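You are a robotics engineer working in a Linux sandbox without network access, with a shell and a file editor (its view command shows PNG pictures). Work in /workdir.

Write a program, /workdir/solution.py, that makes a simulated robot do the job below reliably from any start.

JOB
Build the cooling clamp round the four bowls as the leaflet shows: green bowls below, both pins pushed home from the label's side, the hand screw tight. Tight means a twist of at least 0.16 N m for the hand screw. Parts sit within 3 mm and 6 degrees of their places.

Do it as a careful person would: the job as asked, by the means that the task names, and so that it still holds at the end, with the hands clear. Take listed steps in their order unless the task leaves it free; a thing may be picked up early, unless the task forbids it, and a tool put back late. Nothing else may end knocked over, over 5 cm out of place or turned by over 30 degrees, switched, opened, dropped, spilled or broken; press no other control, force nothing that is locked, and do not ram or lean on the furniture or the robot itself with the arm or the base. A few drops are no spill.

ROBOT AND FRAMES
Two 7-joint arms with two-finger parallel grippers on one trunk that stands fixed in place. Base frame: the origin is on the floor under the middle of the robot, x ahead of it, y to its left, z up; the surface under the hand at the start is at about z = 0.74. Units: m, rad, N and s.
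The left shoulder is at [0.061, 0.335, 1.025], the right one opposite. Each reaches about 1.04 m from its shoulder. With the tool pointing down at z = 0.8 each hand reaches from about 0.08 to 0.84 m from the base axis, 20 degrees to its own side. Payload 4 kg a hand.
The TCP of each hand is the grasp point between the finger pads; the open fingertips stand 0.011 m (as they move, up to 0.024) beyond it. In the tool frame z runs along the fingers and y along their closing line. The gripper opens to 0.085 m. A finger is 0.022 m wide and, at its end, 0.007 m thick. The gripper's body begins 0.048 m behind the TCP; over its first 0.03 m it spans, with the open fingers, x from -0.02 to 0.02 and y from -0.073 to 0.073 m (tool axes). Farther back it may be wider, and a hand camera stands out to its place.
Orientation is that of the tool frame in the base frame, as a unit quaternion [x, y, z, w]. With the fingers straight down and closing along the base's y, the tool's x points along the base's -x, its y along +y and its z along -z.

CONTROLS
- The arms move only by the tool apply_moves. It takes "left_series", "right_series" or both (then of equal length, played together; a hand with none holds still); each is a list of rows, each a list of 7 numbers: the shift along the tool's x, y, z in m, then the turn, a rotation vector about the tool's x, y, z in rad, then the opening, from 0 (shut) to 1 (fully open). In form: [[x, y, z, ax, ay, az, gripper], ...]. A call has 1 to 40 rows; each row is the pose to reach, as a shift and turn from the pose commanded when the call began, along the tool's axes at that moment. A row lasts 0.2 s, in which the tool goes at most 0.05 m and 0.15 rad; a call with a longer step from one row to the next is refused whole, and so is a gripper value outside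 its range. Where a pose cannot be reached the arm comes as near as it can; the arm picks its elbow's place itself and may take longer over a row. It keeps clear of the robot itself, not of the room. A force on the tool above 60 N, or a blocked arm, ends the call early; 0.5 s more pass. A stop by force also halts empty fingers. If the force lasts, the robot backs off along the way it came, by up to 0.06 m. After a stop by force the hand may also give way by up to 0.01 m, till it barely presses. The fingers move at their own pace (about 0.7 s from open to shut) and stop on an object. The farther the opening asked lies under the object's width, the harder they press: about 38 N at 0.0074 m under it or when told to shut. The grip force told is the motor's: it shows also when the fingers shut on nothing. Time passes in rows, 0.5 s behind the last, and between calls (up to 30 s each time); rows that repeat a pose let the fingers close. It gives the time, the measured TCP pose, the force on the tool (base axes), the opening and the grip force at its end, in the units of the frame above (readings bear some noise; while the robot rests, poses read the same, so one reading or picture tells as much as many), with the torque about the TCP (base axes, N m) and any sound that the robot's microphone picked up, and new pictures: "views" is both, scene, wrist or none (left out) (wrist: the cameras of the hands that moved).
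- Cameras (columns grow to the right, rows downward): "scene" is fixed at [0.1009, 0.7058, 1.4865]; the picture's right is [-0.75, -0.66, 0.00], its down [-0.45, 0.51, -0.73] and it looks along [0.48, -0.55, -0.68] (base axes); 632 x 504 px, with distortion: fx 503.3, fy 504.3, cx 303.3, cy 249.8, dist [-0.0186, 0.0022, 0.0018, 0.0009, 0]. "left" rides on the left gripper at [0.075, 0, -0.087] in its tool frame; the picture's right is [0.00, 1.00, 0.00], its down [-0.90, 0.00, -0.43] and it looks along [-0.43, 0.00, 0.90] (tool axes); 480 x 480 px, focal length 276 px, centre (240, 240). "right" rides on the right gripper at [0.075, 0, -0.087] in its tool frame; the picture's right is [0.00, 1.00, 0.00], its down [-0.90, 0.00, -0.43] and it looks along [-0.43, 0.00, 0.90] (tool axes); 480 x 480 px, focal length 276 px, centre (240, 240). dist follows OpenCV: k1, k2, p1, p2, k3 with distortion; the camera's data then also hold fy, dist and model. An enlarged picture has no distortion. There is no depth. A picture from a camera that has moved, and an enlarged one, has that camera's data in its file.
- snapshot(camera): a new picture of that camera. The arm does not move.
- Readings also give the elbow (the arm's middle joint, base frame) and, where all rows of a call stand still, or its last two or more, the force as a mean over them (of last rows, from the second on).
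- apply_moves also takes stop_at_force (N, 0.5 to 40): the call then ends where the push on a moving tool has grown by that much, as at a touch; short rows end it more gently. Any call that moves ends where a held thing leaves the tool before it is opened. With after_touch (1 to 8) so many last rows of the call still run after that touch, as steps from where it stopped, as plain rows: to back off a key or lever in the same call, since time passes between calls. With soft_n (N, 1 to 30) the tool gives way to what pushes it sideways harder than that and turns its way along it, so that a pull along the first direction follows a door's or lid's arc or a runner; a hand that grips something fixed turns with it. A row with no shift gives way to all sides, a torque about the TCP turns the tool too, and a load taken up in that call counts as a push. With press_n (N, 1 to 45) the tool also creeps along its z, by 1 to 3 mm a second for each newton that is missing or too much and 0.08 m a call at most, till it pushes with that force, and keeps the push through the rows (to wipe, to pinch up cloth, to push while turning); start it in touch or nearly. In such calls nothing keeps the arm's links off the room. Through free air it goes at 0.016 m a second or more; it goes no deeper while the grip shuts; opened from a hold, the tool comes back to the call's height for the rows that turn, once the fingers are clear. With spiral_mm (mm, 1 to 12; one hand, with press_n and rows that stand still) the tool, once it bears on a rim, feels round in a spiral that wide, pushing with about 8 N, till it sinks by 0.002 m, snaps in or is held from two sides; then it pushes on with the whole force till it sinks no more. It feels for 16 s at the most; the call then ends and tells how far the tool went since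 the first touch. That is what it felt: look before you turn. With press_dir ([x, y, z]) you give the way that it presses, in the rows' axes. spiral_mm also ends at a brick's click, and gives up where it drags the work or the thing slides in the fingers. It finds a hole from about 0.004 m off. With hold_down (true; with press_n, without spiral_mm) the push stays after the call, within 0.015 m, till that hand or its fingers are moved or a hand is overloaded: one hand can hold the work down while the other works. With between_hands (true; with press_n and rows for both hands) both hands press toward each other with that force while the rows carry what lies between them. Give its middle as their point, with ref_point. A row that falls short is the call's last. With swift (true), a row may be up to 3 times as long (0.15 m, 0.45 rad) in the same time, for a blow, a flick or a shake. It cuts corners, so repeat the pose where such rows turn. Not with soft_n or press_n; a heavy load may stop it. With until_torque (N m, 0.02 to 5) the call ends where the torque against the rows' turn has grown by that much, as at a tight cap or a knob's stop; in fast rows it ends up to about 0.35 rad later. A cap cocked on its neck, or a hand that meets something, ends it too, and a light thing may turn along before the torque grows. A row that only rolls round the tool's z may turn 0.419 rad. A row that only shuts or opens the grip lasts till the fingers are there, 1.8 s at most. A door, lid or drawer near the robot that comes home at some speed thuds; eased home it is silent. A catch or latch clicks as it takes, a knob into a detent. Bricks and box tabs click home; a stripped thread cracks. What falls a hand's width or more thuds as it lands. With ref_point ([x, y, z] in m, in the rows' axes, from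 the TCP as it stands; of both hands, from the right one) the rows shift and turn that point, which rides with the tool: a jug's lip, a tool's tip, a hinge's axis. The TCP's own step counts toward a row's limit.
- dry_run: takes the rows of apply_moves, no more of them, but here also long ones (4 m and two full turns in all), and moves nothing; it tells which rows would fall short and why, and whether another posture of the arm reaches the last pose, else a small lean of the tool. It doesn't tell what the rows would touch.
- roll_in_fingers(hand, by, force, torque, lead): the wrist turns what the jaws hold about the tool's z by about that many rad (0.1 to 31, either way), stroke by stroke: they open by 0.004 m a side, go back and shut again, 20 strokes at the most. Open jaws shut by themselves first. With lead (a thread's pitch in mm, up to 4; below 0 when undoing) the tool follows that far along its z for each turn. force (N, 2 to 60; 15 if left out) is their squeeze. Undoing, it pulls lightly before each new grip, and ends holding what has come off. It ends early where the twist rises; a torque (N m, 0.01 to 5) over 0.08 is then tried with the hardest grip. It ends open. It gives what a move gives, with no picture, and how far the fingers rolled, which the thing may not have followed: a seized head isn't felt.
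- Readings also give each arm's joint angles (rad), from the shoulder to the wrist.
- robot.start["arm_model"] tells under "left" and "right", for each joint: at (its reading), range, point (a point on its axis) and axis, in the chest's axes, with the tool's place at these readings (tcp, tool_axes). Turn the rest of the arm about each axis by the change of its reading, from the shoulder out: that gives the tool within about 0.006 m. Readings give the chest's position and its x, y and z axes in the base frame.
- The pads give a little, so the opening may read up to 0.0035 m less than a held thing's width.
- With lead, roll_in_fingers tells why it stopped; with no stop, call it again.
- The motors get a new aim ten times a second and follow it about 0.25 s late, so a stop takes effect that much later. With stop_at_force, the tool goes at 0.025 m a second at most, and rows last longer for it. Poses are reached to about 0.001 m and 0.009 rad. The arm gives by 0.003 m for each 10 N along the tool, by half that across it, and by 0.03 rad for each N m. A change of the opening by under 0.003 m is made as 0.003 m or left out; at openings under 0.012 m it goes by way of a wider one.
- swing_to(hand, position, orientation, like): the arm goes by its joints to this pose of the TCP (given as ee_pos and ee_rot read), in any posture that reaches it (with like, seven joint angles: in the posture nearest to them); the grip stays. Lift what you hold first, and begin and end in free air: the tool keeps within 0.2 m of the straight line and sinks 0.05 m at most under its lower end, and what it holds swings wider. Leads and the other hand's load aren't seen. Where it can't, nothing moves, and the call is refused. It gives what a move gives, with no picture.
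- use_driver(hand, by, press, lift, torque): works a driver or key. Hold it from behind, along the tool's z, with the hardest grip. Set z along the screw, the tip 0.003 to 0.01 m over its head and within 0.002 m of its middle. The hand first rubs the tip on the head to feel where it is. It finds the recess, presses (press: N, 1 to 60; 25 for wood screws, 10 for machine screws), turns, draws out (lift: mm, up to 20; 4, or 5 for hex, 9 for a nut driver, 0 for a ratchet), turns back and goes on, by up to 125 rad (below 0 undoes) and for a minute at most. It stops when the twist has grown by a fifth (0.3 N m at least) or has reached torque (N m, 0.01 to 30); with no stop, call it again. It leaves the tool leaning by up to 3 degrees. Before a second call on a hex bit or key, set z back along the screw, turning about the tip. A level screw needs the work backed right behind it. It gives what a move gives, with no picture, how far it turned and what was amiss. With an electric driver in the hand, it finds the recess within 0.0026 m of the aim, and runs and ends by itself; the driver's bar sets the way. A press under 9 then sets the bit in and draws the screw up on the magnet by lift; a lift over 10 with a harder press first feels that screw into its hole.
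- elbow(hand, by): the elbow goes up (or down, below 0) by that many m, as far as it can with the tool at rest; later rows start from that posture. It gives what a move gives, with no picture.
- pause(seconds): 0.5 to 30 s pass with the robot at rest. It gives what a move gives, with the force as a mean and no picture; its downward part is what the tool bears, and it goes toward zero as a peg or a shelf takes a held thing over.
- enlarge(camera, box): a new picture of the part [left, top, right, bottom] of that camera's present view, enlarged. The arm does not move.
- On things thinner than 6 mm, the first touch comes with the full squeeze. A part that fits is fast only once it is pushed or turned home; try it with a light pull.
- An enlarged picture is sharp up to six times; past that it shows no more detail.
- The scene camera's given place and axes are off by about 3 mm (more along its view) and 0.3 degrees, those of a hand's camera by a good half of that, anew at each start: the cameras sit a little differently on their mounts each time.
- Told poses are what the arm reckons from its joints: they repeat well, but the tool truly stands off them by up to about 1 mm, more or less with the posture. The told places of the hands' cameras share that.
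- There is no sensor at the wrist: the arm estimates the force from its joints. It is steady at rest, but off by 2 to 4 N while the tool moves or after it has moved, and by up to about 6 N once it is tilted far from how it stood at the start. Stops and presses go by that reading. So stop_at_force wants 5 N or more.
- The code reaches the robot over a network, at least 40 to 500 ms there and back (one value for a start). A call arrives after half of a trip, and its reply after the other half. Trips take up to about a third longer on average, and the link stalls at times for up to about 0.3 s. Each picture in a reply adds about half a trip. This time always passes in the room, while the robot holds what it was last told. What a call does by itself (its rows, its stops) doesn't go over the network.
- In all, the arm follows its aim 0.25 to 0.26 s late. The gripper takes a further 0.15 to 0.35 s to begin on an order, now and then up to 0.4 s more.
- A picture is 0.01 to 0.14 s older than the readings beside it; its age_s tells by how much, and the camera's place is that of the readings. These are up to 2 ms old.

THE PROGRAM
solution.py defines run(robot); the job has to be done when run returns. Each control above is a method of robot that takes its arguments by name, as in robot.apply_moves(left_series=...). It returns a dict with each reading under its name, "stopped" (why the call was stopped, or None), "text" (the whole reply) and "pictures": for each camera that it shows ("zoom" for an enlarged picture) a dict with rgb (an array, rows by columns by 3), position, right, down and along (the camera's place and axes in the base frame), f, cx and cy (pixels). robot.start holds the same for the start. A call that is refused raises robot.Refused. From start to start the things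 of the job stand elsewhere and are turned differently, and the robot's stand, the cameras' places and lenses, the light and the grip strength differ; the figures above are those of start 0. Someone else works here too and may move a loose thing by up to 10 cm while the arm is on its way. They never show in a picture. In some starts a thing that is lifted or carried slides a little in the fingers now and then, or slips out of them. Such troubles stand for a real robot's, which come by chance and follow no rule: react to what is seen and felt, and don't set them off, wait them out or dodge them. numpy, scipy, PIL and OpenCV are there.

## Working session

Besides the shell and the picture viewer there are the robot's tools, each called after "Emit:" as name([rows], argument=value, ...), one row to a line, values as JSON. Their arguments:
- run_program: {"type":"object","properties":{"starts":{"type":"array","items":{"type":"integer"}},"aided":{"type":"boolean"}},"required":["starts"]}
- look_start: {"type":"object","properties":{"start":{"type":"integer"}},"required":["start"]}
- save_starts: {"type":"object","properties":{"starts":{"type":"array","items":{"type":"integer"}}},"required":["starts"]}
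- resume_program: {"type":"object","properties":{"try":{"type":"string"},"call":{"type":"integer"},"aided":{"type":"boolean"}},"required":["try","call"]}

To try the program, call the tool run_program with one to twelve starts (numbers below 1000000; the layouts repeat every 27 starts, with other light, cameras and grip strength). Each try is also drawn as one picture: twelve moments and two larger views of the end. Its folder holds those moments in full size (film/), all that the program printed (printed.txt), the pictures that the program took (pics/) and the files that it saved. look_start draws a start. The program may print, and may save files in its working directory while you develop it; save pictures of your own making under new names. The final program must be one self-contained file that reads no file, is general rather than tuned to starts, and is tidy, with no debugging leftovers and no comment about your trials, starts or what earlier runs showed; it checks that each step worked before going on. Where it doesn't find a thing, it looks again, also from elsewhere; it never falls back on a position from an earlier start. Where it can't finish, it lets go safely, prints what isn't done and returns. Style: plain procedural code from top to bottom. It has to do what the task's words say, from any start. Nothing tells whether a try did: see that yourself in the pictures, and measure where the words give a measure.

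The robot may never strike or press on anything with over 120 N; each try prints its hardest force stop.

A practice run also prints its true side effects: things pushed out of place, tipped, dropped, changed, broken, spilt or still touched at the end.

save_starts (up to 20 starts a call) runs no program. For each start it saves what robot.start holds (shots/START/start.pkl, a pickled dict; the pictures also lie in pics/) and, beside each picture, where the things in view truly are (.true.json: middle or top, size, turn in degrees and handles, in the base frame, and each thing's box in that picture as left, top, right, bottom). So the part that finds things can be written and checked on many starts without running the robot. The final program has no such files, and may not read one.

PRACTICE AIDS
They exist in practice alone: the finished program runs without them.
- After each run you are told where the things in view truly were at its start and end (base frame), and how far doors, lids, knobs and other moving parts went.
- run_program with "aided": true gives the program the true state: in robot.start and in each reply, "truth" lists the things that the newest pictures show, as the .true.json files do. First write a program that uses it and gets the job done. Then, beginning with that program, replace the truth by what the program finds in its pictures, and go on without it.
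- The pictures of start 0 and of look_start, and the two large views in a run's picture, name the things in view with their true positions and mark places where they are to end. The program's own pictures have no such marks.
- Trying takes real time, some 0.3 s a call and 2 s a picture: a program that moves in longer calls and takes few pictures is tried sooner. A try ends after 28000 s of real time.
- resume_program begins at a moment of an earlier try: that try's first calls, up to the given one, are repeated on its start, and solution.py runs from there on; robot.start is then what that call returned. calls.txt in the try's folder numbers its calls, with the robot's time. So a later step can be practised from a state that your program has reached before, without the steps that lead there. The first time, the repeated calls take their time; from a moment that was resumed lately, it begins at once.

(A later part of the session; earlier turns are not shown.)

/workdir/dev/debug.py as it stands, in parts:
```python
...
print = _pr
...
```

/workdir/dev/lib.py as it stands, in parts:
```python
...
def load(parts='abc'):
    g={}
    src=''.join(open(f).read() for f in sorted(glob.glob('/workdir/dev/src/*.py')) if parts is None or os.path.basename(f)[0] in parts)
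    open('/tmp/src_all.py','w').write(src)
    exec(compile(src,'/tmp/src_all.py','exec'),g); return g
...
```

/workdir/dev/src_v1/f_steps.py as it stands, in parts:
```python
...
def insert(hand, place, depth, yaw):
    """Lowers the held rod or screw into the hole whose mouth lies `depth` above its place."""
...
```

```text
truly, at the end (base frame, m): guide rod middle [0.623, 0.043, 0.799], turned -73.0 degrees; guide rod middle [0.602, 0.144, 0.799], turned -85.0 degrees; guide rod middle [0.501, 0.124, 0.799], turned -54.0 degrees; guide rod middle [0.522, 0.023, 0.799], turned -73.0 degrees; green foil bowl middle [0.562, 0.082, 0.779], turned -5.0 degrees; gold foil bowl middle [0.562, 0.082, 0.787], turned -34.0 degrees; gold foil bowl middle [0.562, 0.082, 0.791], turned 179.0 degrees; wooden former middle [0.562, 0.084, 0.806], turned -75.0 degrees; yoke bar middle [0.562, 0.083, 0.851], turned -78.0 degrees; locking pin middle [0.582, -0.016, 0.862], turned -79.0 degrees; locking pin middle [0.488, -0.023, 0.762], turned -113.0 degrees; hand screw middle [0.562, 0.083, 0.857], turned 118.0 degrees
Trying again: the fingers did not get hold of the former.
The former is not quite in its place.
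Trying again: it does not show how the pin sits in the fingers.
Trying again: it does not show how the pin sits in the fingers.
Trying again: the pin has slipped out of the fingers.
Trying again: no hand gets there.
Trying again: no hand gets there.
Trying again: no hand gets there.
Trying again: no hand gets there.
Trying again: no hand gets there.
Trying again: no hand gets there.
Trying again: no hand gets there.
SKIPPED pin 1
Trying again: no hand gets there.
Trying again: no hand gets there.
Trying again: no hand gets there.
Trying again: no hand gets there.
Trying again: no hand gets there.
Trying again: no hand gets there.
Trying again: no hand gets there.
Trying again: no hand gets there.
Trying again: no hand gets there.
Trying again: no hand gets there.
SKIPPED pin 2
tight: True

start 12: the program ran to its end; ended at 3011 s after 1331 calls; force stops 0; side effects: none; picture: runs/020_start12/film.png
truly, at the start (base frame, m): guide rod middle [0.735, -0.095, 0.789], turned -90.0 degrees; guide rod middle [0.735, -0.15, 0.789], turned -90.0 degrees; guide rod middle [0.735, -0.205, 0.789], turned -90.0 degrees; guide rod middle [0.735, -0.26, 0.789], turned -90.0 degrees; green foil bowl middle [0.759, 0.471, 0.769], turned -153.0 degrees; green foil bowl middle [0.465, 0.311, 0.769], turned 1.0 degrees; gold foil bowl middle [0.702, 0.297, 0.769], turned -90.0 degrees; gold foil bowl middle [0.519, 0.548, 0.765], turned 164.0 degrees; wooden former middle [0.625, -0.17, 0.78], turned -90.0 degrees; yoke bar middle [0.71, 0.08, 0.759], turned -90.0 degrees; locking pin middle [0.519, -0.105, 0.767], turned -90.0 degrees; locking pin middle [0.519, -0.17, 0.767], turned -90.0 degrees; hand screw middle [0.505, -0.25, 0.777], turned 90.0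 degrees; clamp base middle [0.545, 0.08, 0.815], turned -90.0 degrees; clamp parts board middle [0.62, 0.08, 0.759], turned -90.0 degrees; cooling clamp leaflet middle [0.89, 0.08, 0.873], turned -90.0 degrees
truly, at the end (base frame, m): guide rod middle [0.637, 0.067, 0.799], turned -51.0 degrees; guide rod middle [0.59, 0.158, 0.799], turned -70.0 degrees; guide rod middle [0.499, 0.111, 0.799], turned -63.0 degrees; guide rod middle [0.546, 0.02, 0.799], turned -63.0 degrees; green foil bowl middle [0.569, 0.088, 0.783], turned -111.0 degrees; green foil bowl middle [0.569, 0.088, 0.779], turned -24.0 degrees; gold foil bowl middle [0.702, 0.297, 0.769], turned -90.0 degrees; gold foil bowl middle [0.569, 0.088, 0.787], turned -138.0 degrees; wooden former middle [0.568, 0.089, 0.802], turned 30.0 degrees; yoke bar middle [0.568, 0.089, 0.851], turned -62.0 degrees; locking pin middle [0.615, -0.001, 0.862], turned -64.0 degrees; locking pin middle [0.656, -0.101, 0.757], turned 160.0 degrees; hand screw middle [0.568, 0.089, 0.857], turned 117.0 degrees; clamp base middle [0.568, 0.089, 0.815], turned -63.0 degrees; clamp parts board middle [0.62, 0.08, 0.759], turned -90.0 degrees; cooling clamp leaflet middle [0.89, 0.08, 0.873], turned -90.0 degrees
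in: no hand gets there.
Trying again: no hand gets there.
Trying again: no hand gets there.
Trying again: no hand gets there.
Trying again: no hand gets there.
Trying again: no hand gets there.
SKIPPED bowl 3
The former is not quite in its place.
The former is not quite in its place.
The former is not quite in its place.
The former is not quite in its place.
The former is not quite in its place.
The former is not quite in its place.
The former is not quite in its place.
The former is not quite in its place.
Trying again: it does not show how the pin sits in the fingers.
Trying again: it does not show how the pin sits in the fingers.
Trying again: the pin is no longer where it was.
Trying again: it does not show how the pin sits in the fingers.
Trying again: the pin is no longer where it was.
Trying again: it does not show how the pin sits in the fingers.
Trying again: it does not show how the pin sits in the fingers.
Trying again: the pin has slipped out of the fingers.
Trying again: the pin has slipped out of the fingers.
Trying again: no hand gets there.
SKIPPED pin 1
Trying again: no hand gets there.
Trying again: no hand gets there.
Trying again: no hand gets there.
Trying again: no hand gets there.
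Trying again: no hand gets there.
Trying again: no hand gets there.
Trying again: no hand gets there.
Trying again: no hand gets there.
Trying again: no hand gets there.
Trying again: no hand gets there.
SKIPPED pin 2
Trying again: the screw does not show at its place.
Trying again: no loose screw can be found.
Trying again: no loose screw can be found.
Trying again: no loose screw can be found.
Trying again: no loose screw can be found.
Trying again: no loose screw can be found.
Trying again: no loose screw can be found.
Trying again: no loose screw can be found.
Trying again: no loose screw can be found.
Trying again: no loose screw can be found.
SKIPPED hand screw
  File "solution.py", line 1546, in run
    try: _run(robot)
         ~~~~^^^^^^^
  File "solution.py", line 1469, in run
    print("tight:", tighten_screw())
                    ~~~~~~~~~~~~~^^
  File "solution.py", line 1425, in tighten_screw
    return "torque asked for" in (stopped or "") and in_place(inspect(hand, "screw", place)[0], place)
                                                              ~~~~~~~^^^^^^^^^^^^^^^^^^^^^^
  File "solution.py", line 1359, in inspect
    raise RuntimeError(f"the {kind} does not show at its place")
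RuntimeError: the screw does not show at its place

start 13: the program ran to its end; ended at 1799 s after 1080 calls; force stops 0; side effects: none; picture: runs/020_start13/film.png
truly, at the start (base frame, m): guide rod middle [0.735, -0.145, 0.789], turned -90.0 degrees; guide rod middle [0.735, -0.2, 0.789], turned -90.0 degrees; guide rod middle [0.735, -0.255, 0.789], turned -90.0 degrees; guide rod middle [0.735, -0.31, 0.789], turned -90.0 degrees; green foil bowl middle [0.783, 0.425, 0.769], turned -176.0 degrees; green foil bowl middle [0.538, 0.247, 0.769], turned -90.0 degrees; gold foil bowl middle [0.702, 0.247, 0.769], turned -90.0 degrees; gold foil bowl middle [0.464, 0.428, 0.769], turned -68.0 degrees; wooden former middle [0.625, -0.22, 0.78], turned -90.0 degrees; yoke bar middle [0.71, 0.03, 0.759], turned -90.0 degrees; locking pin middle [0.519, -0.155, 0.767], turned -90.0 degrees; locking pin middle [0.519, -0.22, 0.767], turned -90.0 degrees; hand screw middle [0.505, -0.3, 0.777], turned 90.0 degrees; clamp base middle [0.545, 0.03, 0.815], turned -90.0 degrees; clamp parts board middle [0.62, 0.03, 0.759], turned -90.0 degrees
truly, at the end (base frame, m): guide rod middle [0.626, 0.004, 0.799], turned -60.0 degrees; guide rod middle [0.59, 0.101, 0.799], turned -80.0 degrees; guide rod middle [0.494, 0.064, 0.799], turned -69.0 degrees; guide rod middle [0.53, -0.032, 0.799], turned -70.0 degrees; green foil bowl middle [0.561, 0.038, 0.779], turned -133.0 degrees; green foil bowl middle [0.539, 0.247, 0.769], turned -90.0 degrees; gold foil bowl middle [0.561, 0.038, 0.783], turned -11.0 degrees; gold foil bowl middle [0.561, 0.038, 0.787], turned 19.0 degrees; wooden former middle [0.561, 0.036, 0.802], turned -12.0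 degrees; yoke bar middle [0.56, 0.035, 0.851], turned -69.0 degrees; locking pin middle [0.596, -0.061, 0.862], turned -69.0 degrees; locking pin middle [0.55, -0.076, 0.767], turned -91.0 degrees; hand screw middle [0.56, 0.035, 0.857], turned 122.0 degrees; clamp base middle [0.56, 0.034, 0.815], turned -69.0 degrees; clamp parts board middle [0.621, 0.03, 0.759], turned -90.0 degrees; cooling clamp leaflet middle [0.89, 0.031, 0.873], turned -90.0 degrees
Trying again: no hand gets there.
Trying again: no hand gets there.
Trying again: no hand gets there.
Trying again: no hand gets there.
Trying again: no hand gets there.
Trying again: no hand gets there.
Trying again: no hand gets there.
Trying again: no hand gets there.
Trying again: no hand gets there.
Trying again: no hand gets there.
SKIPPED bowl 1
The former is not quite in its place.
The former is not quite in its place.
The former is not quite in its place.
The former is not quite in its place.
The former is not quite in its place.
The former is not quite in its place.
The former is not quite in its place.
The former is not quite in its place.
The former is not quite in its place.
The former is not quite in its place.
SKIPPED former
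Trying again: it does not show how the pin sits in the fingers.
Trying again: it does not show how the pin sits in the fingers.
Trying again: the pin has slipped out of the fingers.
Trying again: no loose pin can be found.
Trying again: no loose pin can be found.
Trying again: no loose pin can be found.
Trying again: the fingers did not get hold of the pin.
Trying again: no hand gets there.
Trying again: the fingers did not get hold of the pin.
Trying again: no hand gets there.
SKIPPED pin 1
Trying again: no hand gets there.
Trying again: no hand gets there.
Trying again: no hand gets there.
Trying again: no hand gets there.
Trying again: no hand gets there.
Trying again: no hand gets there.
Trying again: no hand gets there.
Trying again: no hand gets there.
Trying again: no hand gets there.
Trying again: no hand gets there.
SKIPPED pin 2
Trying again: the screw does not show at its place.
  File "solution.py", line 1546, in run
    try: _run(robot)
         ~~~~^^^^^^^
  File "solution.py", line 1469, in run
    print("tight:", tighten_screw())
                    ~~~~~~~~~~~~~^^
  File "solution.py", line 1425, in tighten_screw
    return "torque asked for" in (stopped or "") and in_place(inspect(hand, "screw", place)[0], place)
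                                                              ~~~~~~~^^^^^^^^^^^^^^^^^^^^^^
  File "solution.py", line 1359, in inspect
    raise RuntimeError(f"the {kind} does not show at its place")
RuntimeError: the screw does not show at its place

start 14: the program ran to its end; ended at 1816 s after 964 calls; force stops 0; side effects: none; picture: runs/020_start14/film.png
truly, at the start (base frame, m): guide rod middle [0.735, -0.195, 0.789], turned -90.0 degrees; guide rod middle [0.735, -0.25, 0.789], turned -90.0 degrees; guide rod middle [0.735, -0.305, 0.789], turned -90.0 degrees; guide rod middle [0.735, -0.36, 0.789], turned -90.0 degrees; green foil bowl middle [0.769, 0.373, 0.769], turned -111.0 degrees; green foil bowl middle [0.538, 0.197, 0.769], turned -90.0 degrees; gold foil bowl middle [0.702, 0.197, 0.769], turned -90.0 degrees; gold foil bowl middle [0.53, 0.423, 0.769], turned 15.0 degrees; wooden former middle [0.625, -0.27, 0.78], turned -90.0 degrees; yoke bar middle [0.74, -0.02, 0.759], turned 99.0 degrees; locking pin middle [0.519, -0.205, 0.767], turned -90.0 degrees; locking pin middle [0.519, -0.27, 0.767], turned -90.0 degrees; hand screw middle [0.505, -0.35, 0.777], turned 90.0 degrees; clamp base middle [0.545, -0.02, 0.815], turned -90.0 degrees; clamp parts board middle [0.62, -0.02, 0.759], turned -90.0 degrees
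truly, at the end (base frame, m): guide rod middle [0.637, -0.04, 0.799], turned -50.0 degrees; guide rod middle [0.603, 0.058, 0.799], turned -81.0 degrees; guide rod middle [0.506, 0.024, 0.799], turned -71.0 degrees; guide rod middle [0.539, -0.074, 0.799], turned -71.0 degrees; green foil bowl middle [0.572, -0.009, 0.783], turned -80.0 degrees; green foil bowl middle [0.572, -0.009, 0.779], turned -84.0 degrees; gold foil bowl middle [0.703, 0.197, 0.769], turned -90.0 degrees; gold foil bowl middle [0.572, -0.009, 0.787], turned 74.0 degrees; wooden former middle [0.572, -0.008, 0.802], turned -71.0 degrees; yoke bar middle [0.571, -0.008, 0.851], turned 110.0 degrees; locking pin middle [0.604, -0.104, 0.862], turned -71.0 degrees; locking pin middle [0.551, -0.082, 0.767], turned -48.0 degrees; hand screw middle [0.571, -0.008, 0.857], turned 121.0 degrees; relay middle [0.555, 0.725, 0.762], turned -90.0 degrees
Trying again: no hand gets there.
Trying again: no hand gets there.
Trying again: no hand gets there.
Trying again: no hand gets there.
Trying again: no hand gets there.
Trying again: no hand gets there.
Trying again: no hand gets there.
Trying again: no hand gets there.
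Trying again: no hand gets there.
Trying again: no hand gets there.
SKIPPED bowl 3
The former is not quite in its place.
The former is not quite in its place.
The former is not quite in its place.
Trying again: it does not show how the pin sits in the fingers.
Trying again: it does not show how the pin sits in the fingers.
Trying again: it does not show how the pin sits in the fingers.
Trying again: it does not show how the pin sits in the fingers.
Trying again: it does not show how the pin sits in the fingers.
Trying again: it does not show how the pin sits in the fingers.
Trying again: it does not show how the pin sits in the fingers.
Trying again: it does not show how the pin sits in the fingers.
Trying again: no loose pin can be found.
Trying again: no loose pin can be found.
SKIPPED pin 1
Trying again: no loose pin can be found.
Trying again: no hand gets there.
Trying again: no hand gets there.
Trying again: no hand gets there.
Trying again: no hand gets there.
Trying again: no hand gets there.
Trying again: no hand gets there.
Trying again: no hand gets there.
Trying again: no hand gets there.
Trying again: no hand gets there.
SKIPPED pin 2
Trying again: the screw does not show at its place.
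tight: True

start 17: the program ran to its end; ended at 1474 s after 869 calls; force stops 0; side effects: none; picture: runs/020_start17/film.png
truly, at the start (base frame, m): guide rod middle [0.735, -0.045, 0.789], turned -90.0 degrees; guide rod middle [0.735, -0.1, 0.789], turned -90.0 degrees; guide rod middle [0.735, -0.155, 0.789], turned -90.0 degrees; guide rod middle [0.735, -0.21, 0.789], turned -90.0 degrees; green foil bowl middle [0.763, 0.521, 0.769], turned -3.0 degrees; green foil bowl middle [0.538, 0.347, 0.769], turned -90.0 degrees; gold foil bowl middle [0.702, 0.347, 0.769], turned -90.0 degrees; gold foil bowl middle [0.53, 0.523, 0.769], turned 160.0 degrees; wooden former middle [0.756, -0.303, 0.78], turned -139.0 degrees; yoke bar middle [0.71, 0.13, 0.759], turned -90.0 degrees; locking pin middle [0.519, -0.055, 0.767], turned -90.0 degrees; locking pin middle [0.519, -0.12, 0.767], turned -90.0 degrees; hand screw middle [0.505, -0.2, 0.777], turned 90.0 degrees; clamp base middle [0.545, 0.13, 0.815], turned -90.0 degrees; clamp parts board middle [0.62, 0.13, 0.759], turned -90.0 degrees
truly, at the end (base frame, m): guide rod middle [0.615, 0.091, 0.799], turned -71.0 degrees; guide rod middle [0.598, 0.192, 0.799], turned -91.0 degrees; guide rod middle [0.496, 0.175, 0.799], turned -80.0 degrees; guide rod middle [0.513, 0.074, 0.799], turned -80.0 degrees; green foil bowl middle [0.556, 0.13, 0.779], turned 43.0 degrees; green foil bowl middle [0.538, 0.347, 0.769], turned -90.0 degrees; gold foil bowl middle [0.556, 0.131, 0.783], turned -17.0 degrees; gold foil bowl middle [0.556, 0.131, 0.787], turned -135.0 degrees; wooden former middle [0.556, 0.134, 0.802], turned -128.0 degrees; yoke bar middle [0.556, 0.132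, 0.851], turned -80.0 degrees; locking pin middle [0.572, 0.032, 0.862], turned -82.0 degrees; locking pin middle [0.547, -0.044, 0.757], turned 94.0 degrees; hand screw middle [0.556, 0.132, 0.857], turned 118.0 degrees
Trying again: no hand gets there.
Trying again: no hand gets there.
Trying again: no hand gets there.
Trying again: no hand gets there.
Trying again: no hand gets there.
Trying again: no hand gets there.
Trying again: no hand gets there.
Trying again: no hand gets there.
Trying again: no hand gets there.
Trying again: no hand gets there.
SKIPPED bowl 1
The former is not quite in its place.
The former is not quite in its place.
The former is not quite in its place.
The former is not quite in its place.
The former is not quite in its place.
The former is not quite in its place.
The former is not quite in its place.
The former is not quite in its place.
The former is not quite in its place.
Trying again: it does not show how the pin sits in the fingers.
Trying again: it does not show how the pin sits in the fingers.
Trying again: the pin has slipped out of the fingers.
Trying again: no hand gets there.
Trying again: no hand gets there.
Trying again: no hand gets there.
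Trying again: no hand gets there.
Trying again: no hand gets there.
Trying again: no hand gets there.
Trying again: no hand gets there.
SKIPPED pin 1
Trying again: no hand gets there.
Trying again: no hand gets there.
Trying again: no hand gets there.
Trying again: no hand gets there.
Trying again: no hand gets there.
Trying again: no hand gets there.
Trying again: no hand gets there.
Trying again: no hand gets there.
Trying again: no hand gets there.
Trying again: no hand gets there.
SKIPPED pin 2
tight: True
```

```bash
cd /workdir; cat dev/lg.sh; grep -n "=====" runs/020_start9/log.txt | grep -v result | head -20; tail -1 runs/020_start*/log.txt
```

```text
#!/bin/bash
# lg.sh run[.start] from to [width]: compact log between call numbers
r=${1%%.*}; s=${1#*.}; [ "$s" = "$1" ] && s='*'
d=$(ls -d /workdir/runs/$(printf %03d $r)_start$s | head -1); awk -v a=${2:-0} -v b=${3:-9999} '$1+0>=a && $1+0<=b || !/^ *[0-9]+ /' $d/log.txt | sed -E 's/^ *([0-9]+) +[0-9.]+ +/\1 /; s/glide<//; s/<(do_step|run|start_up|put_[a-z]+)//g; s/fit_base<//; s/ tilt 0.0//; s/ 0.0deg//; s/\.0\b//g' | cut -c1-${4:-190}
23: 20   34.2 ===== rod 1
52: 50   83.5 ===== rod 2
78: 78  135.7 ===== rod 3
106:108  191.6 ===== rod 4
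132:136  245.2 ===== bowl 1
163:168  305.7 ===== bowl 2
200:204  374.3 ===== bowl 3
236:241  441.4 ===== bowl 4
270:277  512.1 ===== former
306:313  584.5 ===== yoke
336:342  639.2 ===== pin 1
618:595 1135.9 ===== pin 2
870:975 1891.4 ===== hand screwtail: option used in invalid context -- 1
```

```bash
cd /workdir; dev/lg.sh 20.9 342 430 210; for s in 3 5 6 7 8 9 10 11 12 13 14 17; do tail -n1 runs/020_start$s/log.txt; done
```

```text
342 fit yoke measure<inspect<build_in v [106] sup 0.98 moved [-0.2 -0.4 2.9] 0.9deg tilt 0.9 err [0.5 -0.6 2.6] truth [544 80 851] y-90 t0
342 ===== result yoke True
342 ===== pin 1
343 L travel<park 17 [519.9 459.9 1032.7] yaw 45 F [-0.7 -0.6 -0.1] gap 84.9/0 J[-0.1 0.4 0.2 1.4 -0.1 1.4 2.7] 
344 R travel<go_to_lookout 12 [565.3 -90.4 1051.8] yaw -90 F [-0.1 -2.4 0.8] gap 85.2/0 J[0.4 0.6 -0 1 0 1.6 1.1] 
346 fit pin measure<search<build_in v [108] sup 0.75 moved [-1 -0.6 -0] 1.4deg tilt 89.4 err [-0.9 -0.3 -2] truth [519 -105 767] y-90 t0
348 R travel<fetch 22 [472.3 -59.6 889.1] yaw -1 F [1 -1.6 0.8] gap 27.3/0 J[0.7 0.5 -0.1 2 0.7 0.5 1.8] 
350 R travel<fetch 6 [483.3 -104.2 862.5] yaw -2 F [0.5 -0.7 1.7] gap 27.3/0 J[0.6 0.5 -0 2 0.8 0.4 1.7] 
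351 fit pin measure<fetch<build_in v [110] sup 0.98 moved [3.3 0.6 -0.3] 2.0deg tilt 90.6 err [2.4 0.7 -2] truth [519 -105 767] y-90 t0
351 fit pin measure<fetch<build_in v [109, 110] sup 0.99 moved [-1.8 0 2.1] 0.5deg tilt 90.1 err [0.6 0.7 -0] truth [519 -105 767] y-90 t0
352 R fetch<build_in 4 [465.1 -104.8 817.5] yaw -0 F [0 -1.4 0.7] gap 27.3/0  
353 R settle<fetch 2 [468.7 -104 810.3] yaw -0 F [-0.4 -1 0.4] gap 27.3/0  
354 R settle<fetch 2 [468.5 -104.1 810.3] yaw 0 F [-1 -1.1 0.1] gap 27.3/0  
355 R fetch<build_in 9 [482.8 -104.5 782] yaw -0 F [0.2 -1.2 2] gap 27.3/0  
356 R set_gap<fetch<build_in 4 [482.7 -104.4 781.9] yaw -0 F [-0.4 -1.1 2] gap 12.9/20  
357 R lift<build_in 7 [483.3 -104.5 822.6] yaw -0 F [0.2 -0.7 1.4] gap 12.9/20  
359 R untangle<travel 7 [483.4 -104.4 1021.8] yaw -0 F [0.4 -0.5 1.1] gap 12.9/20 J[0.4 0.2 -0.3 1.8 0.5 0.8 2.2] 
360 R untangle<travel<hover 0 [479.9 -104.7 1052.7] yaw -60 F [-0.7 -2.1 0.5] gap 12.9/20 J[0.5 0.4 0 1.3 -0 1.4 1.6] 
361 R travel<hover 19 [449.3 -21.9 880.5] yaw 0 F [0.4 -0.9 0.7] gap 12.9/20 J[0.9 0.5 0 1.9 0.7 0.5 1.7] 
362 fit base update_base<hover v [111] sup 0.99 moved [0.9 1 0.4] 0.2deg err [0.5 0.9 0.1] truth [545 80 815] y-90 t0
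363 fit pin measure_load<hover<build_in v [112] sup 0.92 moved [0 -0 0.1] 0.2deg tilt 90.1 err [0.2 1.1 0.7] truth [486 -23 865] y-90 t0
363 fit pin measure_load<hover<build_in v [112] sup 0.88 moved [0.2 0 0] 0.1deg tilt 90.1 err [0.4 1.1 0.5] truth [486 -23 865] y-90 t0
364 L travel<hold_clamp 20 [545 91.4 900.6] yaw 90 F [0.7 0.5 0.3] gap 51.9/0 J[0.2 0.6 0.1 1.6 -0.7 0.9 1.9] 
365 L settle<hold_clamp 2 [546.1 91.4 889.8] yaw 90 F [0.1 -1.3 0.5] gap 51.9/0  
366 L settle<hold_clamp 2 [545.2 90.9 890] yaw 90 F [1.9 -1.3 -0.3] gap 51.9/0  
367 L hold_clamp 7 [545.4 92 869] yaw 90 F [-0.2 -0.9 -0.1] gap 51.9/0  
368 L set_gap<hold_clamp 4 [545.3 92 869.9] yaw 90 F [-0.4 -1.4 -1.1] gap 32.1/20  
369 L hold_clamp 8 [545.2 91.7 859.8] yaw 90 F [0.4 -1 13] gap 32.1/20  
370 R settle<push_pin 2 [456.8 -21.1 876.8] yaw 0 F [-0.5 -0.9 0.8] gap 12.9/20  
371 R settle<push_pin 2 [456.8 -20.8 878.1] yaw 0 F [-0.6 -0.8 0.4] gap 12.9/20  
372 fit pin measure_load<push_pin<build_in v [113] sup 0.91 moved [-0 -0.1 0.1] 0.1deg tilt 90.1 err [0.6 1.1 0.4] truth [493 -22 863] y-90 t0
372 fit pin measure_load<push_pin<build_in v [113] sup 0.92 moved [-0 -0.1 0.1] 0.2deg tilt 90.3 err [0.7 1.1 0.4] truth [493 -22 863] y-90 t0
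373 fit base update_base<push_pin v [114] sup 0.95 moved [0.1 0.1 -0] err [0.6 1 0] truth [545 80 815] y-90 t0
374 R settle<push_pin 2 [462.2 -21.1 877.3] yaw 0 F [-0.4 -1 1.3] gap 12.9/19  
375 R push_pin 22 [514.5 -21 876.9] yaw 0 F [-19.3 -4.3 6.9] gap 12.9/20  
376 fit pin measure_load<push_pin<build_in v [115] sup 0.00 moved [0 0 0] tilt 89 err [1 1 -0.6] truth [550 -22 862] y-89 t0
376 fit pin measure_load<push_pin<build_in v [115] sup 0.00 moved [0 0 0] tilt 89 err [1 1 -0.6] truth [550 -22 862] y-89 t0
376 fit pin measure_load<push_pin<build_in v [115] sup 0.00 moved [0 0 0] tilt 89 err [1 1 -0.6] truth [550 -22 862] y-89 t0
376 fit pin measure_load<push_pin<build_in v [115] sup 0.00 moved [0 0 0] tilt 89 err [1 1 -0.6] truth [550 -22 862] y-89 t0
377 L relax<release_clamp 3 [548.3 91.7 859.6] yaw 91 F [4.4 0.2 5.1] gap 32.1/20  
378 L relax<release_clamp 2 [548.8 91.7 859.6] yaw 91 F [2.7 -1.4 2.2] gap 32.1/20  
379 L release_clamp 7 [548.6 92.2 865.8] yaw 91 F [11.9 -4.4 -2] gap 32.4/20  
380 L release_clamp 4 [548.6 92.8 866.8] yaw 90 F [18.1 -6.6 -9.6] gap 32.4/19  
381 L release_clamp 4 [547.1 94.7 869] yaw 90 F [20 -3.1 -11] gap 33.3/20  
382 L release_clamp 3 [546.9 95 869.9] yaw 90 F [21.3 0 -10.5] gap 33.3/20  
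383 L release_clamp 3 [546.5 94.9 870.1] yaw 90 F [22.8 3.6 -9.8] gap 33.3/20  
384 L relax<release_clamp 5 [546.7 94.7 870.1] yaw 90 F [5.7 7.6 -0.9] gap 33.6/20  
385 L relax<release_clamp 3 [546.9 94.6 870.1] yaw 90 F [3.8 4.1 -1] gap 33.6/20  
386 L set_gap<release_clamp 4 [543.9 89.1 872] yaw 88 F [0.1 -0.3 -0.1] gap 51.9/0  
387 L release_clamp 6 [543.9 89.8 911.8] yaw 88 F [-1 0 -2.2] gap 51.9/0  
388 L travel<park 20 [519.8 461.5 1030.4] yaw 45 F [-0.4 -0.5 0.2] gap 51.9/0 J[-0.2 0.4 0.2 1.4 -0.1 1.4 2.7] 
388 PRINT Trying again: it does not show how the pin sits in the fingers.
389 L travel<hold_clamp 20 [544.1 91.5 898.9] yaw 90 F [-0.1 -1.1 0] gap 51.9/0 J[0.2 0.6 0.1 1.6 -0.7 0.9 1.9] 
390 L settle<hold_clamp 2 [545.5 92 890.3] yaw 90 F [-0.5 -0.5 0.7] gap 51.9/0  
391 L settle<hold_clamp 2 [546.2 90.8 890.6] yaw 90 F [-0.3 0.6 -0.1] gap 51.9/0  
392 L hold_clamp 7 [545.3 92.3 869.6] yaw 90 F [0.1 -0.7 -1.3] gap 51.9/0  
393 L set_gap<hold_clamp 4 [549.5 92.4 870.3] yaw 91 F [4.5 -1.2 -1] gap 33.3/19  
394 L hold_clamp 8 [549.4 92.2 863.4] yaw 91 F [5.5 0.2 17.1] gap 33.3/20  
395 fit pin measure_load<push_pin<build_in v [116] sup 0.00 moved [0 0 0] tilt 89.6 err [1.5 0.6 -0.2] truth [557 -21 862] y-89 t1
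395 fit pin measure_load<push_pin<build_in v [116] sup 0.00 moved [0 0 0] tilt 89.6 err [1.5 0.6 -0.2] truth [557 -21 862] y-89 t1
395 fit pin measure_load<push_pin<build_in v [116] sup 0.00 moved [0 0 0] tilt 89.6 err [1.5 0.6 -0.2] truth [557 -21 862] y-89 t1
395 fit pin measure_load<push_pin<build_in v [116] sup 0.00 moved [0 0 0] tilt 89.6 err [1.5 0.6 -0.2] truth [557 -21 862] y-89 t1
396 L relax<release_clamp 4 [549.6 92.2 862.3] yaw 91 F [6 -1.5 6.3] gap 33.3/20  
397 L relax<release_clamp 3 [550.1 92.2 862.4] yaw 91 F [3.6 -1 2.7] gap 33.3/20  
398 L release_clamp 5 [549.9 92.6 866] yaw 91 F [6 -2.5 -6.1] gap 32.7/20  
399 L release_clamp 4 [549.8 92.3 869.9] yaw 91 F [8 -1.6 -7.1] gap 32.7/20  
400 L relax<release_clamp 3 [550 92.3 868.8] yaw 91 F [2.7 1.1 -3.1] gap 33.3/20  
401 L set_gap<release_clamp 4 [549.5 91.2 870] yaw 89 F [-0.5 -0.3 -0.5] gap 52.5/0  
402 L release_clamp 6 [549.2 90.7 910.3] yaw 89 F [0.2 -0.7 -3] gap 52.5/0  
403 L travel<park 20 [518.4 461.4 1030.3] yaw 45 F [0.1 -0.4 -0.3] gap 52.5/0 J[-0.2 0.4 0.2 1.4 -0.1 1.3 2.7] 
403 PRINT Trying again: it does not show how the pin sits in the fingers.
404 R set_gap<let_go 4 [522.2 -20.1 876.8] yaw 0 F [0.2 -1.1 0.7] gap 26.7/0  
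405 R let_go 6 [506 -20.8 917.6] yaw 0 F [0.6 -0.2 0.5] gap 26.7/0  
406 R travel<go_to_lookout 23 [564.8 -89.2 1051.8] yaw -90 F [0.6 0.3 0.4] gap 84.9/0 J[0.5 0.6 0.1 1 -0.1 1.5 1.2] 
408 fit pin measure<take_stock<search<build_in v [118] sup 0.70 moved [-0.3 -2.2 -1.9] 5.0deg tilt 95.7 err [-15.4 1.2 -90.6] truth [558 -21 862] y-90 t1
408 fit pin measure<take_stock<search<build_in v [118] sup 0.74 moved [0.5 -0.2 2.6] 4.5deg tilt 98.6 err [-15.3 2 -87.2] truth [558 -21 862] y-90 t1
410 R travel<go_to_see 9 [525.6 13.2 960.8] yaw -75 F [-0.6 -1.9 1.1] gap 85.2/0 J[0.8 0.8 0.1 0.9 0.2 1.5 1.1] 
411 fit pin measure<survey<search<build_in v [119] sup 0.00 moved [0 0 0] tilt 98.6 err [-15.3 2 -87.2] truth [558 -21 862] y-90 t1
411 fit pin measure<survey<search<build_in v [119] sup 0.00 moved [0 -0 0] tilt 98.6 err [-15.3 2 -87.2] truth [558 -21 862] y-90 t1
412 R travel<go_to_lookout 10 [639.8 -61.2 1051.4] yaw -90 F [0.3 -2.1 0.2] gap 84.9/0 J[0.4 0.9 0.1 0.4 -0 1.8 1.1] 
414 fit pin measure<take_stock<search<build_in v [121] sup 0.00 moved [-1 -1 -3.5] 1.5deg tilt 91.1 err [-71.6 11.7 -105.7] truth [558 -21 862] y-90 t1
414 fit pin measure<take_stock<search<build_in v [121] sup 0.00 moved [0 0 0] tilt 91.1 err [-71.6 11.7 -105.7] truth [558 -21 862] y-90 t1
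416 R travel<go_to_see 8 [551.2 -75.1 1010.7] yaw -75 F [0.1 -1.3 -0.7] gap 84.9/0 J[0.3 0.6 -0.1 1.2 -0.2 1.3 1.5] 
417 fit pin measure<survey<search<build_in v [122] sup 0.19 moved [-0.1 0.3 -2.8] 0.7deg tilt 89.4 err [-12.3 0.4 -3] truth [558 -21 862] y-90 t1
417 fit pin measure<survey<search<build_in v [122] sup 0.25 moved [1.2 0 -1.2] 0.7deg tilt 88.7 err [-11.1 0.4 -4.3] truth [558 -21 862] y-90 t1
418 R travel<park 13 [521 -299.5 1031.4] yaw -45 F [1.1 -1.6 0.6] gap 85.2/0 J[-0 0.4 -0.1 1.4 0 1.3 2.3] 
419 L travel<go_to_lookout 19 [565.3 80.7 1051.6] yaw 90 F [0.6 0.1 -1.5] gap 85.2/0 J[0.6 0.6 0.2 0.9 -0.1 1.6 1.2] 
421 fit pin measure<take_stock<search<build_in v [124] sup 0.68 moved [-0.7 -1.8 -2.8] 3.1deg tilt 95.1 err [-15.9 -5.8 -89.8] truth [558 -21 862] y-90 t1
421 fit pin measure<take_stock<search<build_in v [124] sup 0.71 moved [0.2 -0.1 0.7] 2.2deg tilt 97.2 err [-15.8 -5.8 -88.6] truth [558 -21 862] y-90 t1
423 L travel<go_to_see 10 [530.5 -16.9 939.4] yaw 105 F [0.1 -0.3 0.6] gap 85.2/0 J[0.8 0.8 0.3 1.1 -0.2 1.4 0.8] 
424 fit pin measure<survey<search<build_in v [125] sup 0.08 moved [-1.4 1.7 -1.2] 2.6deg tilt 99 err [-17.4 -3.7 -89.3] truth [558 -21 862] y-90 t1
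424 fit pin measure<survey<search<build_in v [125] sup 0.00 moved [0 0 0] tilt 99 err [-17.4 -3.7 -89.3] truth [558 -21 862] y-90 t1
425 L travel<park 24 [518.1 461.1 1032.6] yaw 45 F [-0.9 -2.6 -0.3] gap 85.2/0 J[-0.2 0.4 0.1 1.4 -0.1 1.3 2.7] 
426 R travel<go_to_lookout 16 [443.8 0.1 1052.6] yaw -90 F [1.7 -1.7 -0.9] gap 84.9/0 J[0.7 0.5 -0.1 1.2 0 1.5 0.8] 
428 R travel<go_to_lookout 9 [565.8 60.7 1052.3] yaw -90 F [-0.1 -1.4 1.4] gap 84.9/0 J[0.6 0.9 -0 0.4 0 1.8 0.9] 
430 fit pin measure<take_stock<search<build_in v [128] sup 0.75 moved [0.5 -1.6 -0.2] 3.2deg tilt 90.1 err [-15.5 -42.9 -88.2] truth [558 -21 862] y-90 t1
430 fit pin measure<take_stock<search<build_in v [128] sup 0.75 moved [0.2 0.7 1.3] 2.2deg tilt 92.1 err [-15.4 -42 -86.3] truth [558 -21 862] y-90 t1
701 1259.6 END real 2868 cpu 43 views 203
979 2012.6 END real 3584 cpu 194 views 405
831 1567.0 END real 3090 cpu 133 views 298
708 1380.2 END real 2892 cpu 39 views 213
1087 2364.9 END real 3963 cpu 240 views 405
1034 2187.5 END real 3979 cpu 50 views 407
1026 1788.4 END real 3652 cpu 128 views 349
661 1240.2 END real 2684 cpu 42 views 217
1331 3009.0 END real 4994 cpu 217 views 471
1080 1798.4 END real 3415 cpu 110 views 377
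964 1815.4 END real 3678 cpu 105 views 333
869 1473.9 END real 2938 cpu 47 views 277
```

```bash
cd /workdir; for s in 10 12 13 14 17; do echo "--- $s"; n=$(grep -n "no hand gets" runs/020_start$s/log.txt | head -1 | cut -d: -f1); sed -n "$((n-7)),$((n))p" runs/020_start$s/log.txt | cut -c1-260; done; cat dev/feas.py; cat dev/lib.py
```

```text
--- 10
213  334.4 L glide<travel<go_to_see 19 [506.2 122.5 864.8] yaw 135 F [-0.6 1.1 1.2] gap 85.3/0 J[0.4 0.5 0.0 1.8 -0.2 0.6 0.5] 
214  334.4    fit base fit_base<update_base<inspect<build_in v [71] sup 1.00 moved [-0.1 0.5 0.1] 0.1deg tilt 0.0 err [0.7 1.7 -0.0] truth [545 80 815] y-90 t0
215  334.4    fit green bowl measure<inspect<build_in<do_step v [72] sup 0.92 moved [-2.2 -0.7 -1.1] 2.5deg tilt 2.5 err [0.9 1.8 -0.6] truth [542 79 783] y98 t0
215  334.4 ===== result bowl 2 True
215  334.4 ===== bowl 3
216  338.6 L glide<travel<go_to_lookout 15 [565.1 281.6 1052.0] yaw 90 F [-0.6 1.2 -0.8] gap 85.3/0 J[0.0 0.5 -0.1 1.2 0.0 1.5 1.4] 
218  338.6    fit gold bowl measure<search<build_in<do_step v [74] sup 1.00 moved [-0.5 2.7 -1.6] 0.4deg tilt 0.6 err [1.5 2.5 1.7] truth [702 297 769] y-90 t0
218  338.6 PRINT Trying again: no hand gets there.
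--- 12
198  380.6 L glide<travel<go_to_see 19 [504.4 124.2 861.2] yaw 135 F [-0.3 0.9 0.5] gap 85.2/0 J[0.7 0.5 0.4 1.9 -0.5 0.7 0.9] 
199  380.6    fit base fit_base<update_base<inspect<build_in v [70] sup 1.00 moved [-0.4 -0.6 -0.2] 0.0deg tilt 0.0 err [-0.8 0.6 -0.5] truth [545 80 815] y-90 t0
200  380.6    fit green bowl measure<inspect<build_in<do_step v [71] sup 0.94 moved [0.8 -0.8 -0.5] 1.6deg tilt 1.6 err [-0.7 0.5 -0.5] truth [546 79 783] y-142 t0
200  380.6 ===== result bowl 2 True
200  380.6 ===== bowl 3
201  386.1 L glide<travel<go_to_lookout 15 [564.1 279.7 1053.2] yaw 90 F [-0.1 -0.7 -0.6] gap 85.2/0 J[0.3 0.5 0.4 1.2 -0.2 1.5 1.6] 
203  386.1    fit gold bowl measure<search<build_in<do_step v [73] sup 0.97 moved [0.3 5.1 -4.7] 0.4deg tilt 0.6 err [-1.5 0.9 1.5] truth [702 297 769] y-90 t0
203  386.1 PRINT Trying again: no hand gets there.
--- 13
136  186.4    fit rod measure<inspect<build_in<do_step v [53] sup 0.95 moved [-1.2 -0.1 -0.1] 0.1deg tilt 0.1 err [0.2 0.9 0.7] truth [493 -21 799] y-90 t0
136  186.4 ===== result rod 4 True
136  186.4 ===== bowl 1
137  190.8 R glide<travel<park 18 [519.1 -349.0 1031.3] yaw -45 F [-0.8 -0.6 1.6] gap 85.1/0 J[-0.6 0.6 -1.0 1.4 0.5 1.4 2.0] 
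138  193.2 L glide<travel<go_to_lookout 9 [566.4 231.7 1052.9] yaw 90 F [-0.3 -0.2 -0.2] gap 85.1/0 J[0.2 0.5 -0.1 1.2 0.0 1.5 1.4] 
140  193.2    fit green bowl measure<search<build_in<do_step v [55] sup 0.00 moved [0.0 0.0 0.0] 0.0deg tilt 0.2 err [-0.1 -1.0 -0.3] truth [538 247 769] y-90 t0
141  193.2    fit green bowl measure<search<build_in<do_step v [56] sup 1.00 moved [1.0 -0.9 -0.7] 4.9deg tilt 6.1 err [-0.5 -0.3 -1.0] truth [538 247 769] y-90 t0
141  193.2 PRINT Trying again: no hand gets there.
--- 14
204  322.4 L glide<travel<go_to_see 12 [530.8 31.0 862.6] yaw 105 F [0.5 0.2 1.4] gap 85.1/0 J[0.3 0.7 -0.3 1.5 0.0 0.8 0.8] 
205  322.4    fit base fit_base<update_base<inspect<build_in v [72] sup 1.00 moved [0.2 0.2 0.1] 0.1deg tilt 0.0 err [-0.4 -0.7 0.2] truth [545 -20 815] y-90 t0
206  322.4    fit green bowl measure<inspect<build_in<do_step v [73] sup 0.91 moved [-0.1 0.2 -0.1] 0.8deg tilt 0.8 err [-0.4 -0.7 -0.4] truth [545 -20 784] y-100 t1
206  322.4 ===== result bowl 2 True
206  322.4 ===== bowl 3
207  326.6 L glide<travel<go_to_lookout 14 [564.3 179.1 1052.1] yaw 90 F [0.2 0.1 -1.4] gap 85.1/0 J[0.1 0.6 -0.3 1.1 0.1 1.5 1.2] 
209  326.6    fit gold bowl measure<search<build_in<do_step v [75] sup 1.00 moved [0.1 3.9 -2.9] 0.2deg tilt 0.3 err [-0.2 -1.7 1.0] truth [702 197 769] y-90 t0
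209  326.6 PRINT Trying again: no hand gets there.
--- 17
135  201.3    fit base fit_base<update_base<inspect<build_in v [52] sup 0.98 moved [0.0 -0.0 -0.4] 0.0deg tilt 0.0 err [0.4 -0.3 -0.8] truth [545 130 815] y-90 t0
136  201.3    fit rod measure<inspect<build_in<do_step v [53] sup 0.97 moved [-0.3 -0.1 -0.1] 0.1deg tilt 0.1 err [-0.4 -1.0 -0.4] truth [494 79 799] y-90 t0
136  201.3 ===== result rod 4 True
136  201.3 ===== bowl 1
137  206.1 R glide<travel<park 18 [519.4 -251.1 1031.1] yaw -45 F [0.3 1.4 0.4] gap 85.3/0 J[0.0 0.4 -0.2 1.4 0.1 1.3 2.1] 
138  208.5 L glide<travel<go_to_lookout 9 [564.7 330.1 1052.4] yaw 90 F [0.7 -0.6 -1.2] gap 85.3/0 J[-0.2 0.5 -0.4 1.2 0.2 1.5 1.4] 
140  208.5    fit green bowl measure<search<build_in<do_step v [55] sup 0.76 moved [-1.4 8.1 -4.5] 4.7deg tilt 9.8 err [-0.4 -2.4 5.0] truth [538 347 769] y-90 t0
140  208.5 PRINT Trying again: no hand gets there.
import sys; sys.path.insert(0,'/workdir/dev')
from lib import *
g=load(None); R=g['Rotation']; frame,turn,X,Y,Z=[g[k] for k in('frame','turn','X','Y','Z')]; st=g['state']
def setup(y0,stage):
    W=[['rod',frame((.735,y0-.175-.055*i,.752))] for i in range(4)]+[['pin',frame((.503,y0-.185-.065*i,.767),turn(Y,-90))] for i in range(2)]
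    W+=[['screw',frame((.505,y0-.33,.798))],['former',frame((.625,y0-.25,.808))],['yoke',frame((.71,y0,.766))]]
    st.update(base=frame((.545,y0,.762)),board=.752,whim=0,dice=np.random.default_rng(0),built=[(k,p) for _,k,p,_ in g['STEPS'][:stage]],opening={'left':1,'right':1},load={'left':None,'right':None},
      shoulder={'left':np.array([.059,.335,1.025]),'right':np.array([.059,-.335,1.025])},reading={})
    st['holders']=[g['HOLDERS'][k]+g['middle_of'](k,p)*[1,1,0]+.752*Z for k,p in W if k in g['HOLDERS']]
    gone=[k for _,k,_,_ in g['STEPS'][:stage+1]]; st['things']=[]
    for k,p in W:
        if k in gone: gone.remove(k)
        else: st['things'].append({'kind':k,'pose':p})
    for h in('left','right'): st['reading'].update({h+'_ee_pos':[.5,.3*g['SIDE'][h],1.],h+'_ee_rot':[0,1,0,0]})
g['command']=lambda *a,**k:{'text':''}
if __name__=='__main__':
    setup(.08,1); th={'kind':'rod','pose':frame((.66,-.07,.757),turn(Z,30)@turn(Y,-90))}
    for c,p in g['holds_of'](th,'right'):
        P=g['carry'](p,g['hand_points'](.026)); print(c,p[:3,3],g['strain']('right',p),g['lean_and_yaw']('right',p)[1],P[:,2].min(),g['hand_points'](.026)[P[:,2].argmin()])
import glob,json,pickle,sys,os
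import numpy as np
from PIL import Image, ImageDraw
def load(parts='abc'):
    g={}
    src=''.join(open(f).read() for f in sorted(glob.glob('/workdir/dev/src/*.py')) if parts is None or os.path.basename(f)[0] in parts)
    open('/tmp/src_all.py','w').write(src)
    exec(compile(src,'/tmp/src_all.py','exec'),g); return g
def shot(s,h):
    st=pickle.load(open(f'/workdir/shots/{s}/start.pkl','rb'))
    T=json.load(open(f'/workdir/shots/{s}/pics/000_{h}.true.json'))['things']
    return st,st['pictures'][h],T
def draw(g,view,items,k=2,gain=1.0,box=None):
    c=view['colour']; G=c[...,0]-(c[...,1]+c[...,2])/3
    rgb=np.clip((np.exp(np.dstack([G+c[...,1],G,G+c[...,2]])+5.1)-8)*gain,0,255).astype(np.uint8)
    im=Image.fromarray(rgb); o=np.zeros(2)
    if box is not None: im=im.crop(box); o=np.array(box[:2])
    im=im.resize((int(im.size[0]*k),int(im.size[1]*k)),Image.BICUBIC); d=ImageDraw.Draw(im)
    for outline,pose,col in items:
        rows=outline(g['carry'](np.linalg.inv(pose),view['eye'])); P=g['carry'](pose,rows[:,:3])
        P=P[g['visible'](view,P,g['project'](view,P))]
        for u,v in (g['project'](view,P)+0.5-o)*k: d.ellipse([u-1,v-1,u+1,v+1],fill=col)
    return im
def montage(ims,cols,out='/tmp/a.png',labels=None):
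    w=max(i.size[0] for i in ims);h=max(i.size[1] for i in ims)
    M=Image.new('RGB',(w*cols,h*((len(ims)+cols-1)//cols)))
    for i,im in enumerate(ims):
        M.paste(im,(w*(i%cols),h*(i//cols)))
        if labels: ImageDraw.Draw(M).text((w*(i%cols)+3,h*(i//cols)+3),labels[i],fill=(255,255,0))
    M.save(out)
np.set_printoptions(precision=4,suppress=True,linewidth=180)
def residuals(g,view,outline,pose,reach=6,faint=0.05):
    """per point offset (mm, along image normal = outward) ; nan if unseen"""
    rows=outline(g['carry'](np.linalg.inv(pose),view['eye'])); P=g['carry'](pose,rows[:,:3]); px=g['project'](view,P)
    d=g['unit'](g['project'](view,P+1e-4*rows[:,3:6]@pose[:3,:3].T)-px); n=d[:,::-1]*[-1,1]
    c,step=g['edge_profiles'](view,px,n,rows[:,6:],reach); r=np.arange(len(c))
    pk=np.argmax(c*np.exp(-0.5*((np.arange(33)-16)/7.)**2),1).clip(1,31); b,t,a=(c[r,pk+k] for k in(-1,0,1))
    off=(pk-16+(0.5*(a-b)/np.maximum(2*t-a-b,1e-6)).clip(-1,1))*step*np.linalg.norm(P-view['eye'],axis=1)/view['f']*1000
    ok=(t>faint)&g['visible'](view,P,px)
    return np.where(ok,off,np.nan)
def calib(g,s,h):
    st,p,T=shot(s,h)
    tool=g['frame'](st[h+'_ee_pos'],g['Rotation'].from_quat(st[h+'_ee_rot']).as_matrix())
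    grey=g['grey_level'](p['rgb']); v=g['make_view'](p,grey,np.zeros(3))
    pose,sup=g['fit']([v],g['pads_outline'],tool,g['freedoms'](0.005*np.eye(3),[0.5*v['axes'][2]]))
    return grey, v['axes']@(tool[:3,3]-pose[:3,3])
def old(g,f,h,cache={}):
    if h not in cache: cache[h]=calib(g,0,h)
    grey,off=cache[h]; p=pickle.load(open('/workdir/runs/'+f+'.pkl','rb'))
    v=g['make_view'](p,grey,np.array([p['right'],p['down'],p['along']]).T@off); v['raw']=p
    return v
def shape_fit(g,mk,q,data,sig=0.0005,iters=5,reach_mm=2.0,ways=None,prior=2.0):
    """data: list of (view,pose). Fits q (m) and per-view pose shifts."""
    q=np.array(q,float); poses=[p.copy() for v,p in data]; q0=q.copy()
    ways=g['freedoms'](sig*np.eye(3),[0.2*np.array([0,0,1.])]) if ways is None else ways; tot=np.zeros((len(data),len(ways)))
    for it in range(iters):
        A=[];b=[]
        for i,(v,_) in enumerate(data):
            pose=poses[i]; o=mk(q); eye=g['carry'](np.linalg.inv(pose),v['eye']); rows=o(eye); P=g['carry'](pose,rows[:,:3]); px=g['project'](v,P)
            dist=np.linalg.norm(P-v['eye'],axis=1); k=dist/v['f']*1000
            r=residuals(g,v,o,pose,reach=max(4,reach_mm/np.median(k)*(1 if it<3 else .6)))
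            d=g['unit'](g['project'](v,P+1e-4*rows[:,3:6]@pose[:3,:3].T)-px); n=d[:,::-1]*[-1,1]
            J=np.zeros((len(r),len(q)+len(data)*len(ways)))
            for j in range(len(q)):
                dq=np.zeros(len(q));dq[j]=1e-6
                J[:,j]=((g['project'](v,g['carry'](pose,mk(q+dq)(eye)[:,:3]))-px)*n).sum(1)*k*1000
            for j,w in enumerate(ways):
                J[:,len(q)+i*len(ways)+j]=((g['project'](v,g['carry'](g['nudged'](pose,.01*w),rows[:,:3]))-px)*n).sum(1)*k*100
            ok=np.isfinite(r); A.append(J[ok]);b.append(r[ok])
        A=np.vstack(A);b=np.concatenate(b); x=np.zeros(A.shape[1])
        pr=np.r_[np.full(len(q),1/prior**2),np.ones(tot.size)]; x0=np.r_[(q-q0)*1000,tot.ravel()]
        for _ in range(8):
            w=1/(1+((b-A@x)/0.25)**2)/0.3**2
            x=np.linalg.solve(A.T*w@A+np.diag(pr),A.T*w@b-pr*x0)
        q+=x[:len(q)]/1000; m=x[len(q):].reshape(tot.shape); tot+=m
        poses=[g['nudged'](p,mm@ways) for p,mm in zip(poses,m)]
    print('q mm',(q*1000).round(2),'med res',np.median(np.abs(b-A@x)).round(3)); print('  shifts',[((p[:3,3]-d[1][:3,3])*1000).round(1).tolist() for p,d in zip(poses,data)])
    return q,poses
```

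```bash
cd /workdir; cat > dev/st.py <<'E'
import sys; sys.path.insert(0,'/workdir/dev')
from lib import *
import cv2
def rundir(rs):
    r,s=rs.split('.'); return f'/workdir/runs/{int(r):03d}_start{s}'
def views(rs): return pickle.load(open(rundir(rs)+'/views.pkl','rb'))
def restore(g,V,i):
    """state as it was when view i was taken; gives the view"""
    v=V[i]; st=g['state']; st.clear(); st.update(pickle.loads(pickle.dumps(v['state'])))
    for t in st['things']: t['outline']=g[t['outline']]
    R=g['Rotation']; h=v['hand']; o=g['other'](h)
    st['reading']={h+'_ee_pos':v['tool'][:3,3],h+'_ee_rot':R.from_matrix(v['tool'][:3,:3]).as_quat(),h+'_finger_gap':v['gap'],o+'_ee_pos':[.52,.38*g['SIDE'][o],1.03],o+'_ee_rot':[0,1,0,0],o+'_finger_gap':.085}
    p=dict(v['picture']); p['rgb']=cv2.imdecode(p['rgb'],-1)
    g['command']=lambda *a,**k:{'text':''}
    return g['hand_view'](h,p)
def things(g):
    for t in g['state']['things']: print('  ',t['kind'],t['outline'].__name__,(g['middle_of'](t['kind'],t['pose'])*1000).round(),'tilt %.0f'%g['tilt'](t['pose']))
E
python3 - <<'E'
import sys; sys.path.insert(0,'/workdir/dev')
from st import *
g=load(None)
for rs,i in (('20.10',74),('20.12',73),('20.13',56),('20.14',75),('20.17',55)):
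    V=views(rs); restore(g,V,i); print(rs)
    for t in g['state']['things']:
        if 'bowl' in t['kind']: print('  ',t['kind'],(t['pose'][:3,3]*1000).round(),'tilt %.0f'%g['tilt'](t['pose']))
    print([ (t['name'][:5],t['centre']) for t in V[i]['truth'] if 'bowl' in t['name']])
E
```

```text
20.10
   gold bowl [705. 300. 784.] tilt 2
   gold bowl [704. 297. 788.] tilt 1
[('green', [0.542, 0.079, 0.783]), ('green', [0.543, 0.079, 0.779]), ('gold ', [0.702, 0.297, 0.769]), ('gold ', [0.484, 0.554, 0.764])]
20.12
   gold bowl [702. 298. 784.] tilt 2
   gold bowl [700. 293. 791.] tilt 0
[('green', [0.546, 0.079, 0.783]), ('green', [0.546, 0.079, 0.779]), ('gold ', [0.702, 0.297, 0.769]), ('gold ', [0.519, 0.548, 0.765])]
20.13
   green bowl [538. 246. 784.] tilt 0
   green bowl [538. 247. 784.] tilt 1
   gold bowl [463. 430. 782.] tilt 2
   gold bowl [702. 247. 783.] tilt 1
[('green', [0.783, 0.425, 0.769]), ('green', [0.538, 0.247, 0.769]), ('gold ', [0.702, 0.247, 0.769]), ('gold ', [0.464, 0.428, 0.769])]
20.14
   gold bowl [704. 198. 780.] tilt 2
   gold bowl [702. 191. 788.] tilt 0
[('green', [0.545, -0.02, 0.784]), ('green', [0.544, -0.02, 0.779]), ('gold ', [0.702, 0.197, 0.769]), ('gold ', [0.53, 0.423, 0.769])]
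20.17
   green bowl [538. 347. 784.] tilt 0
   green bowl [542. 337. 794.] tilt 5
   gold bowl [703. 350. 779.] tilt 2
   gold bowl [529. 524. 781.] tilt 2
[('green', [0.763, 0.521, 0.769]), ('green', [0.538, 0.347, 0.769]), ('gold ', [0.702, 0.347, 0.769]), ('gold ', [0.53, 0.523, 0.769])]
```

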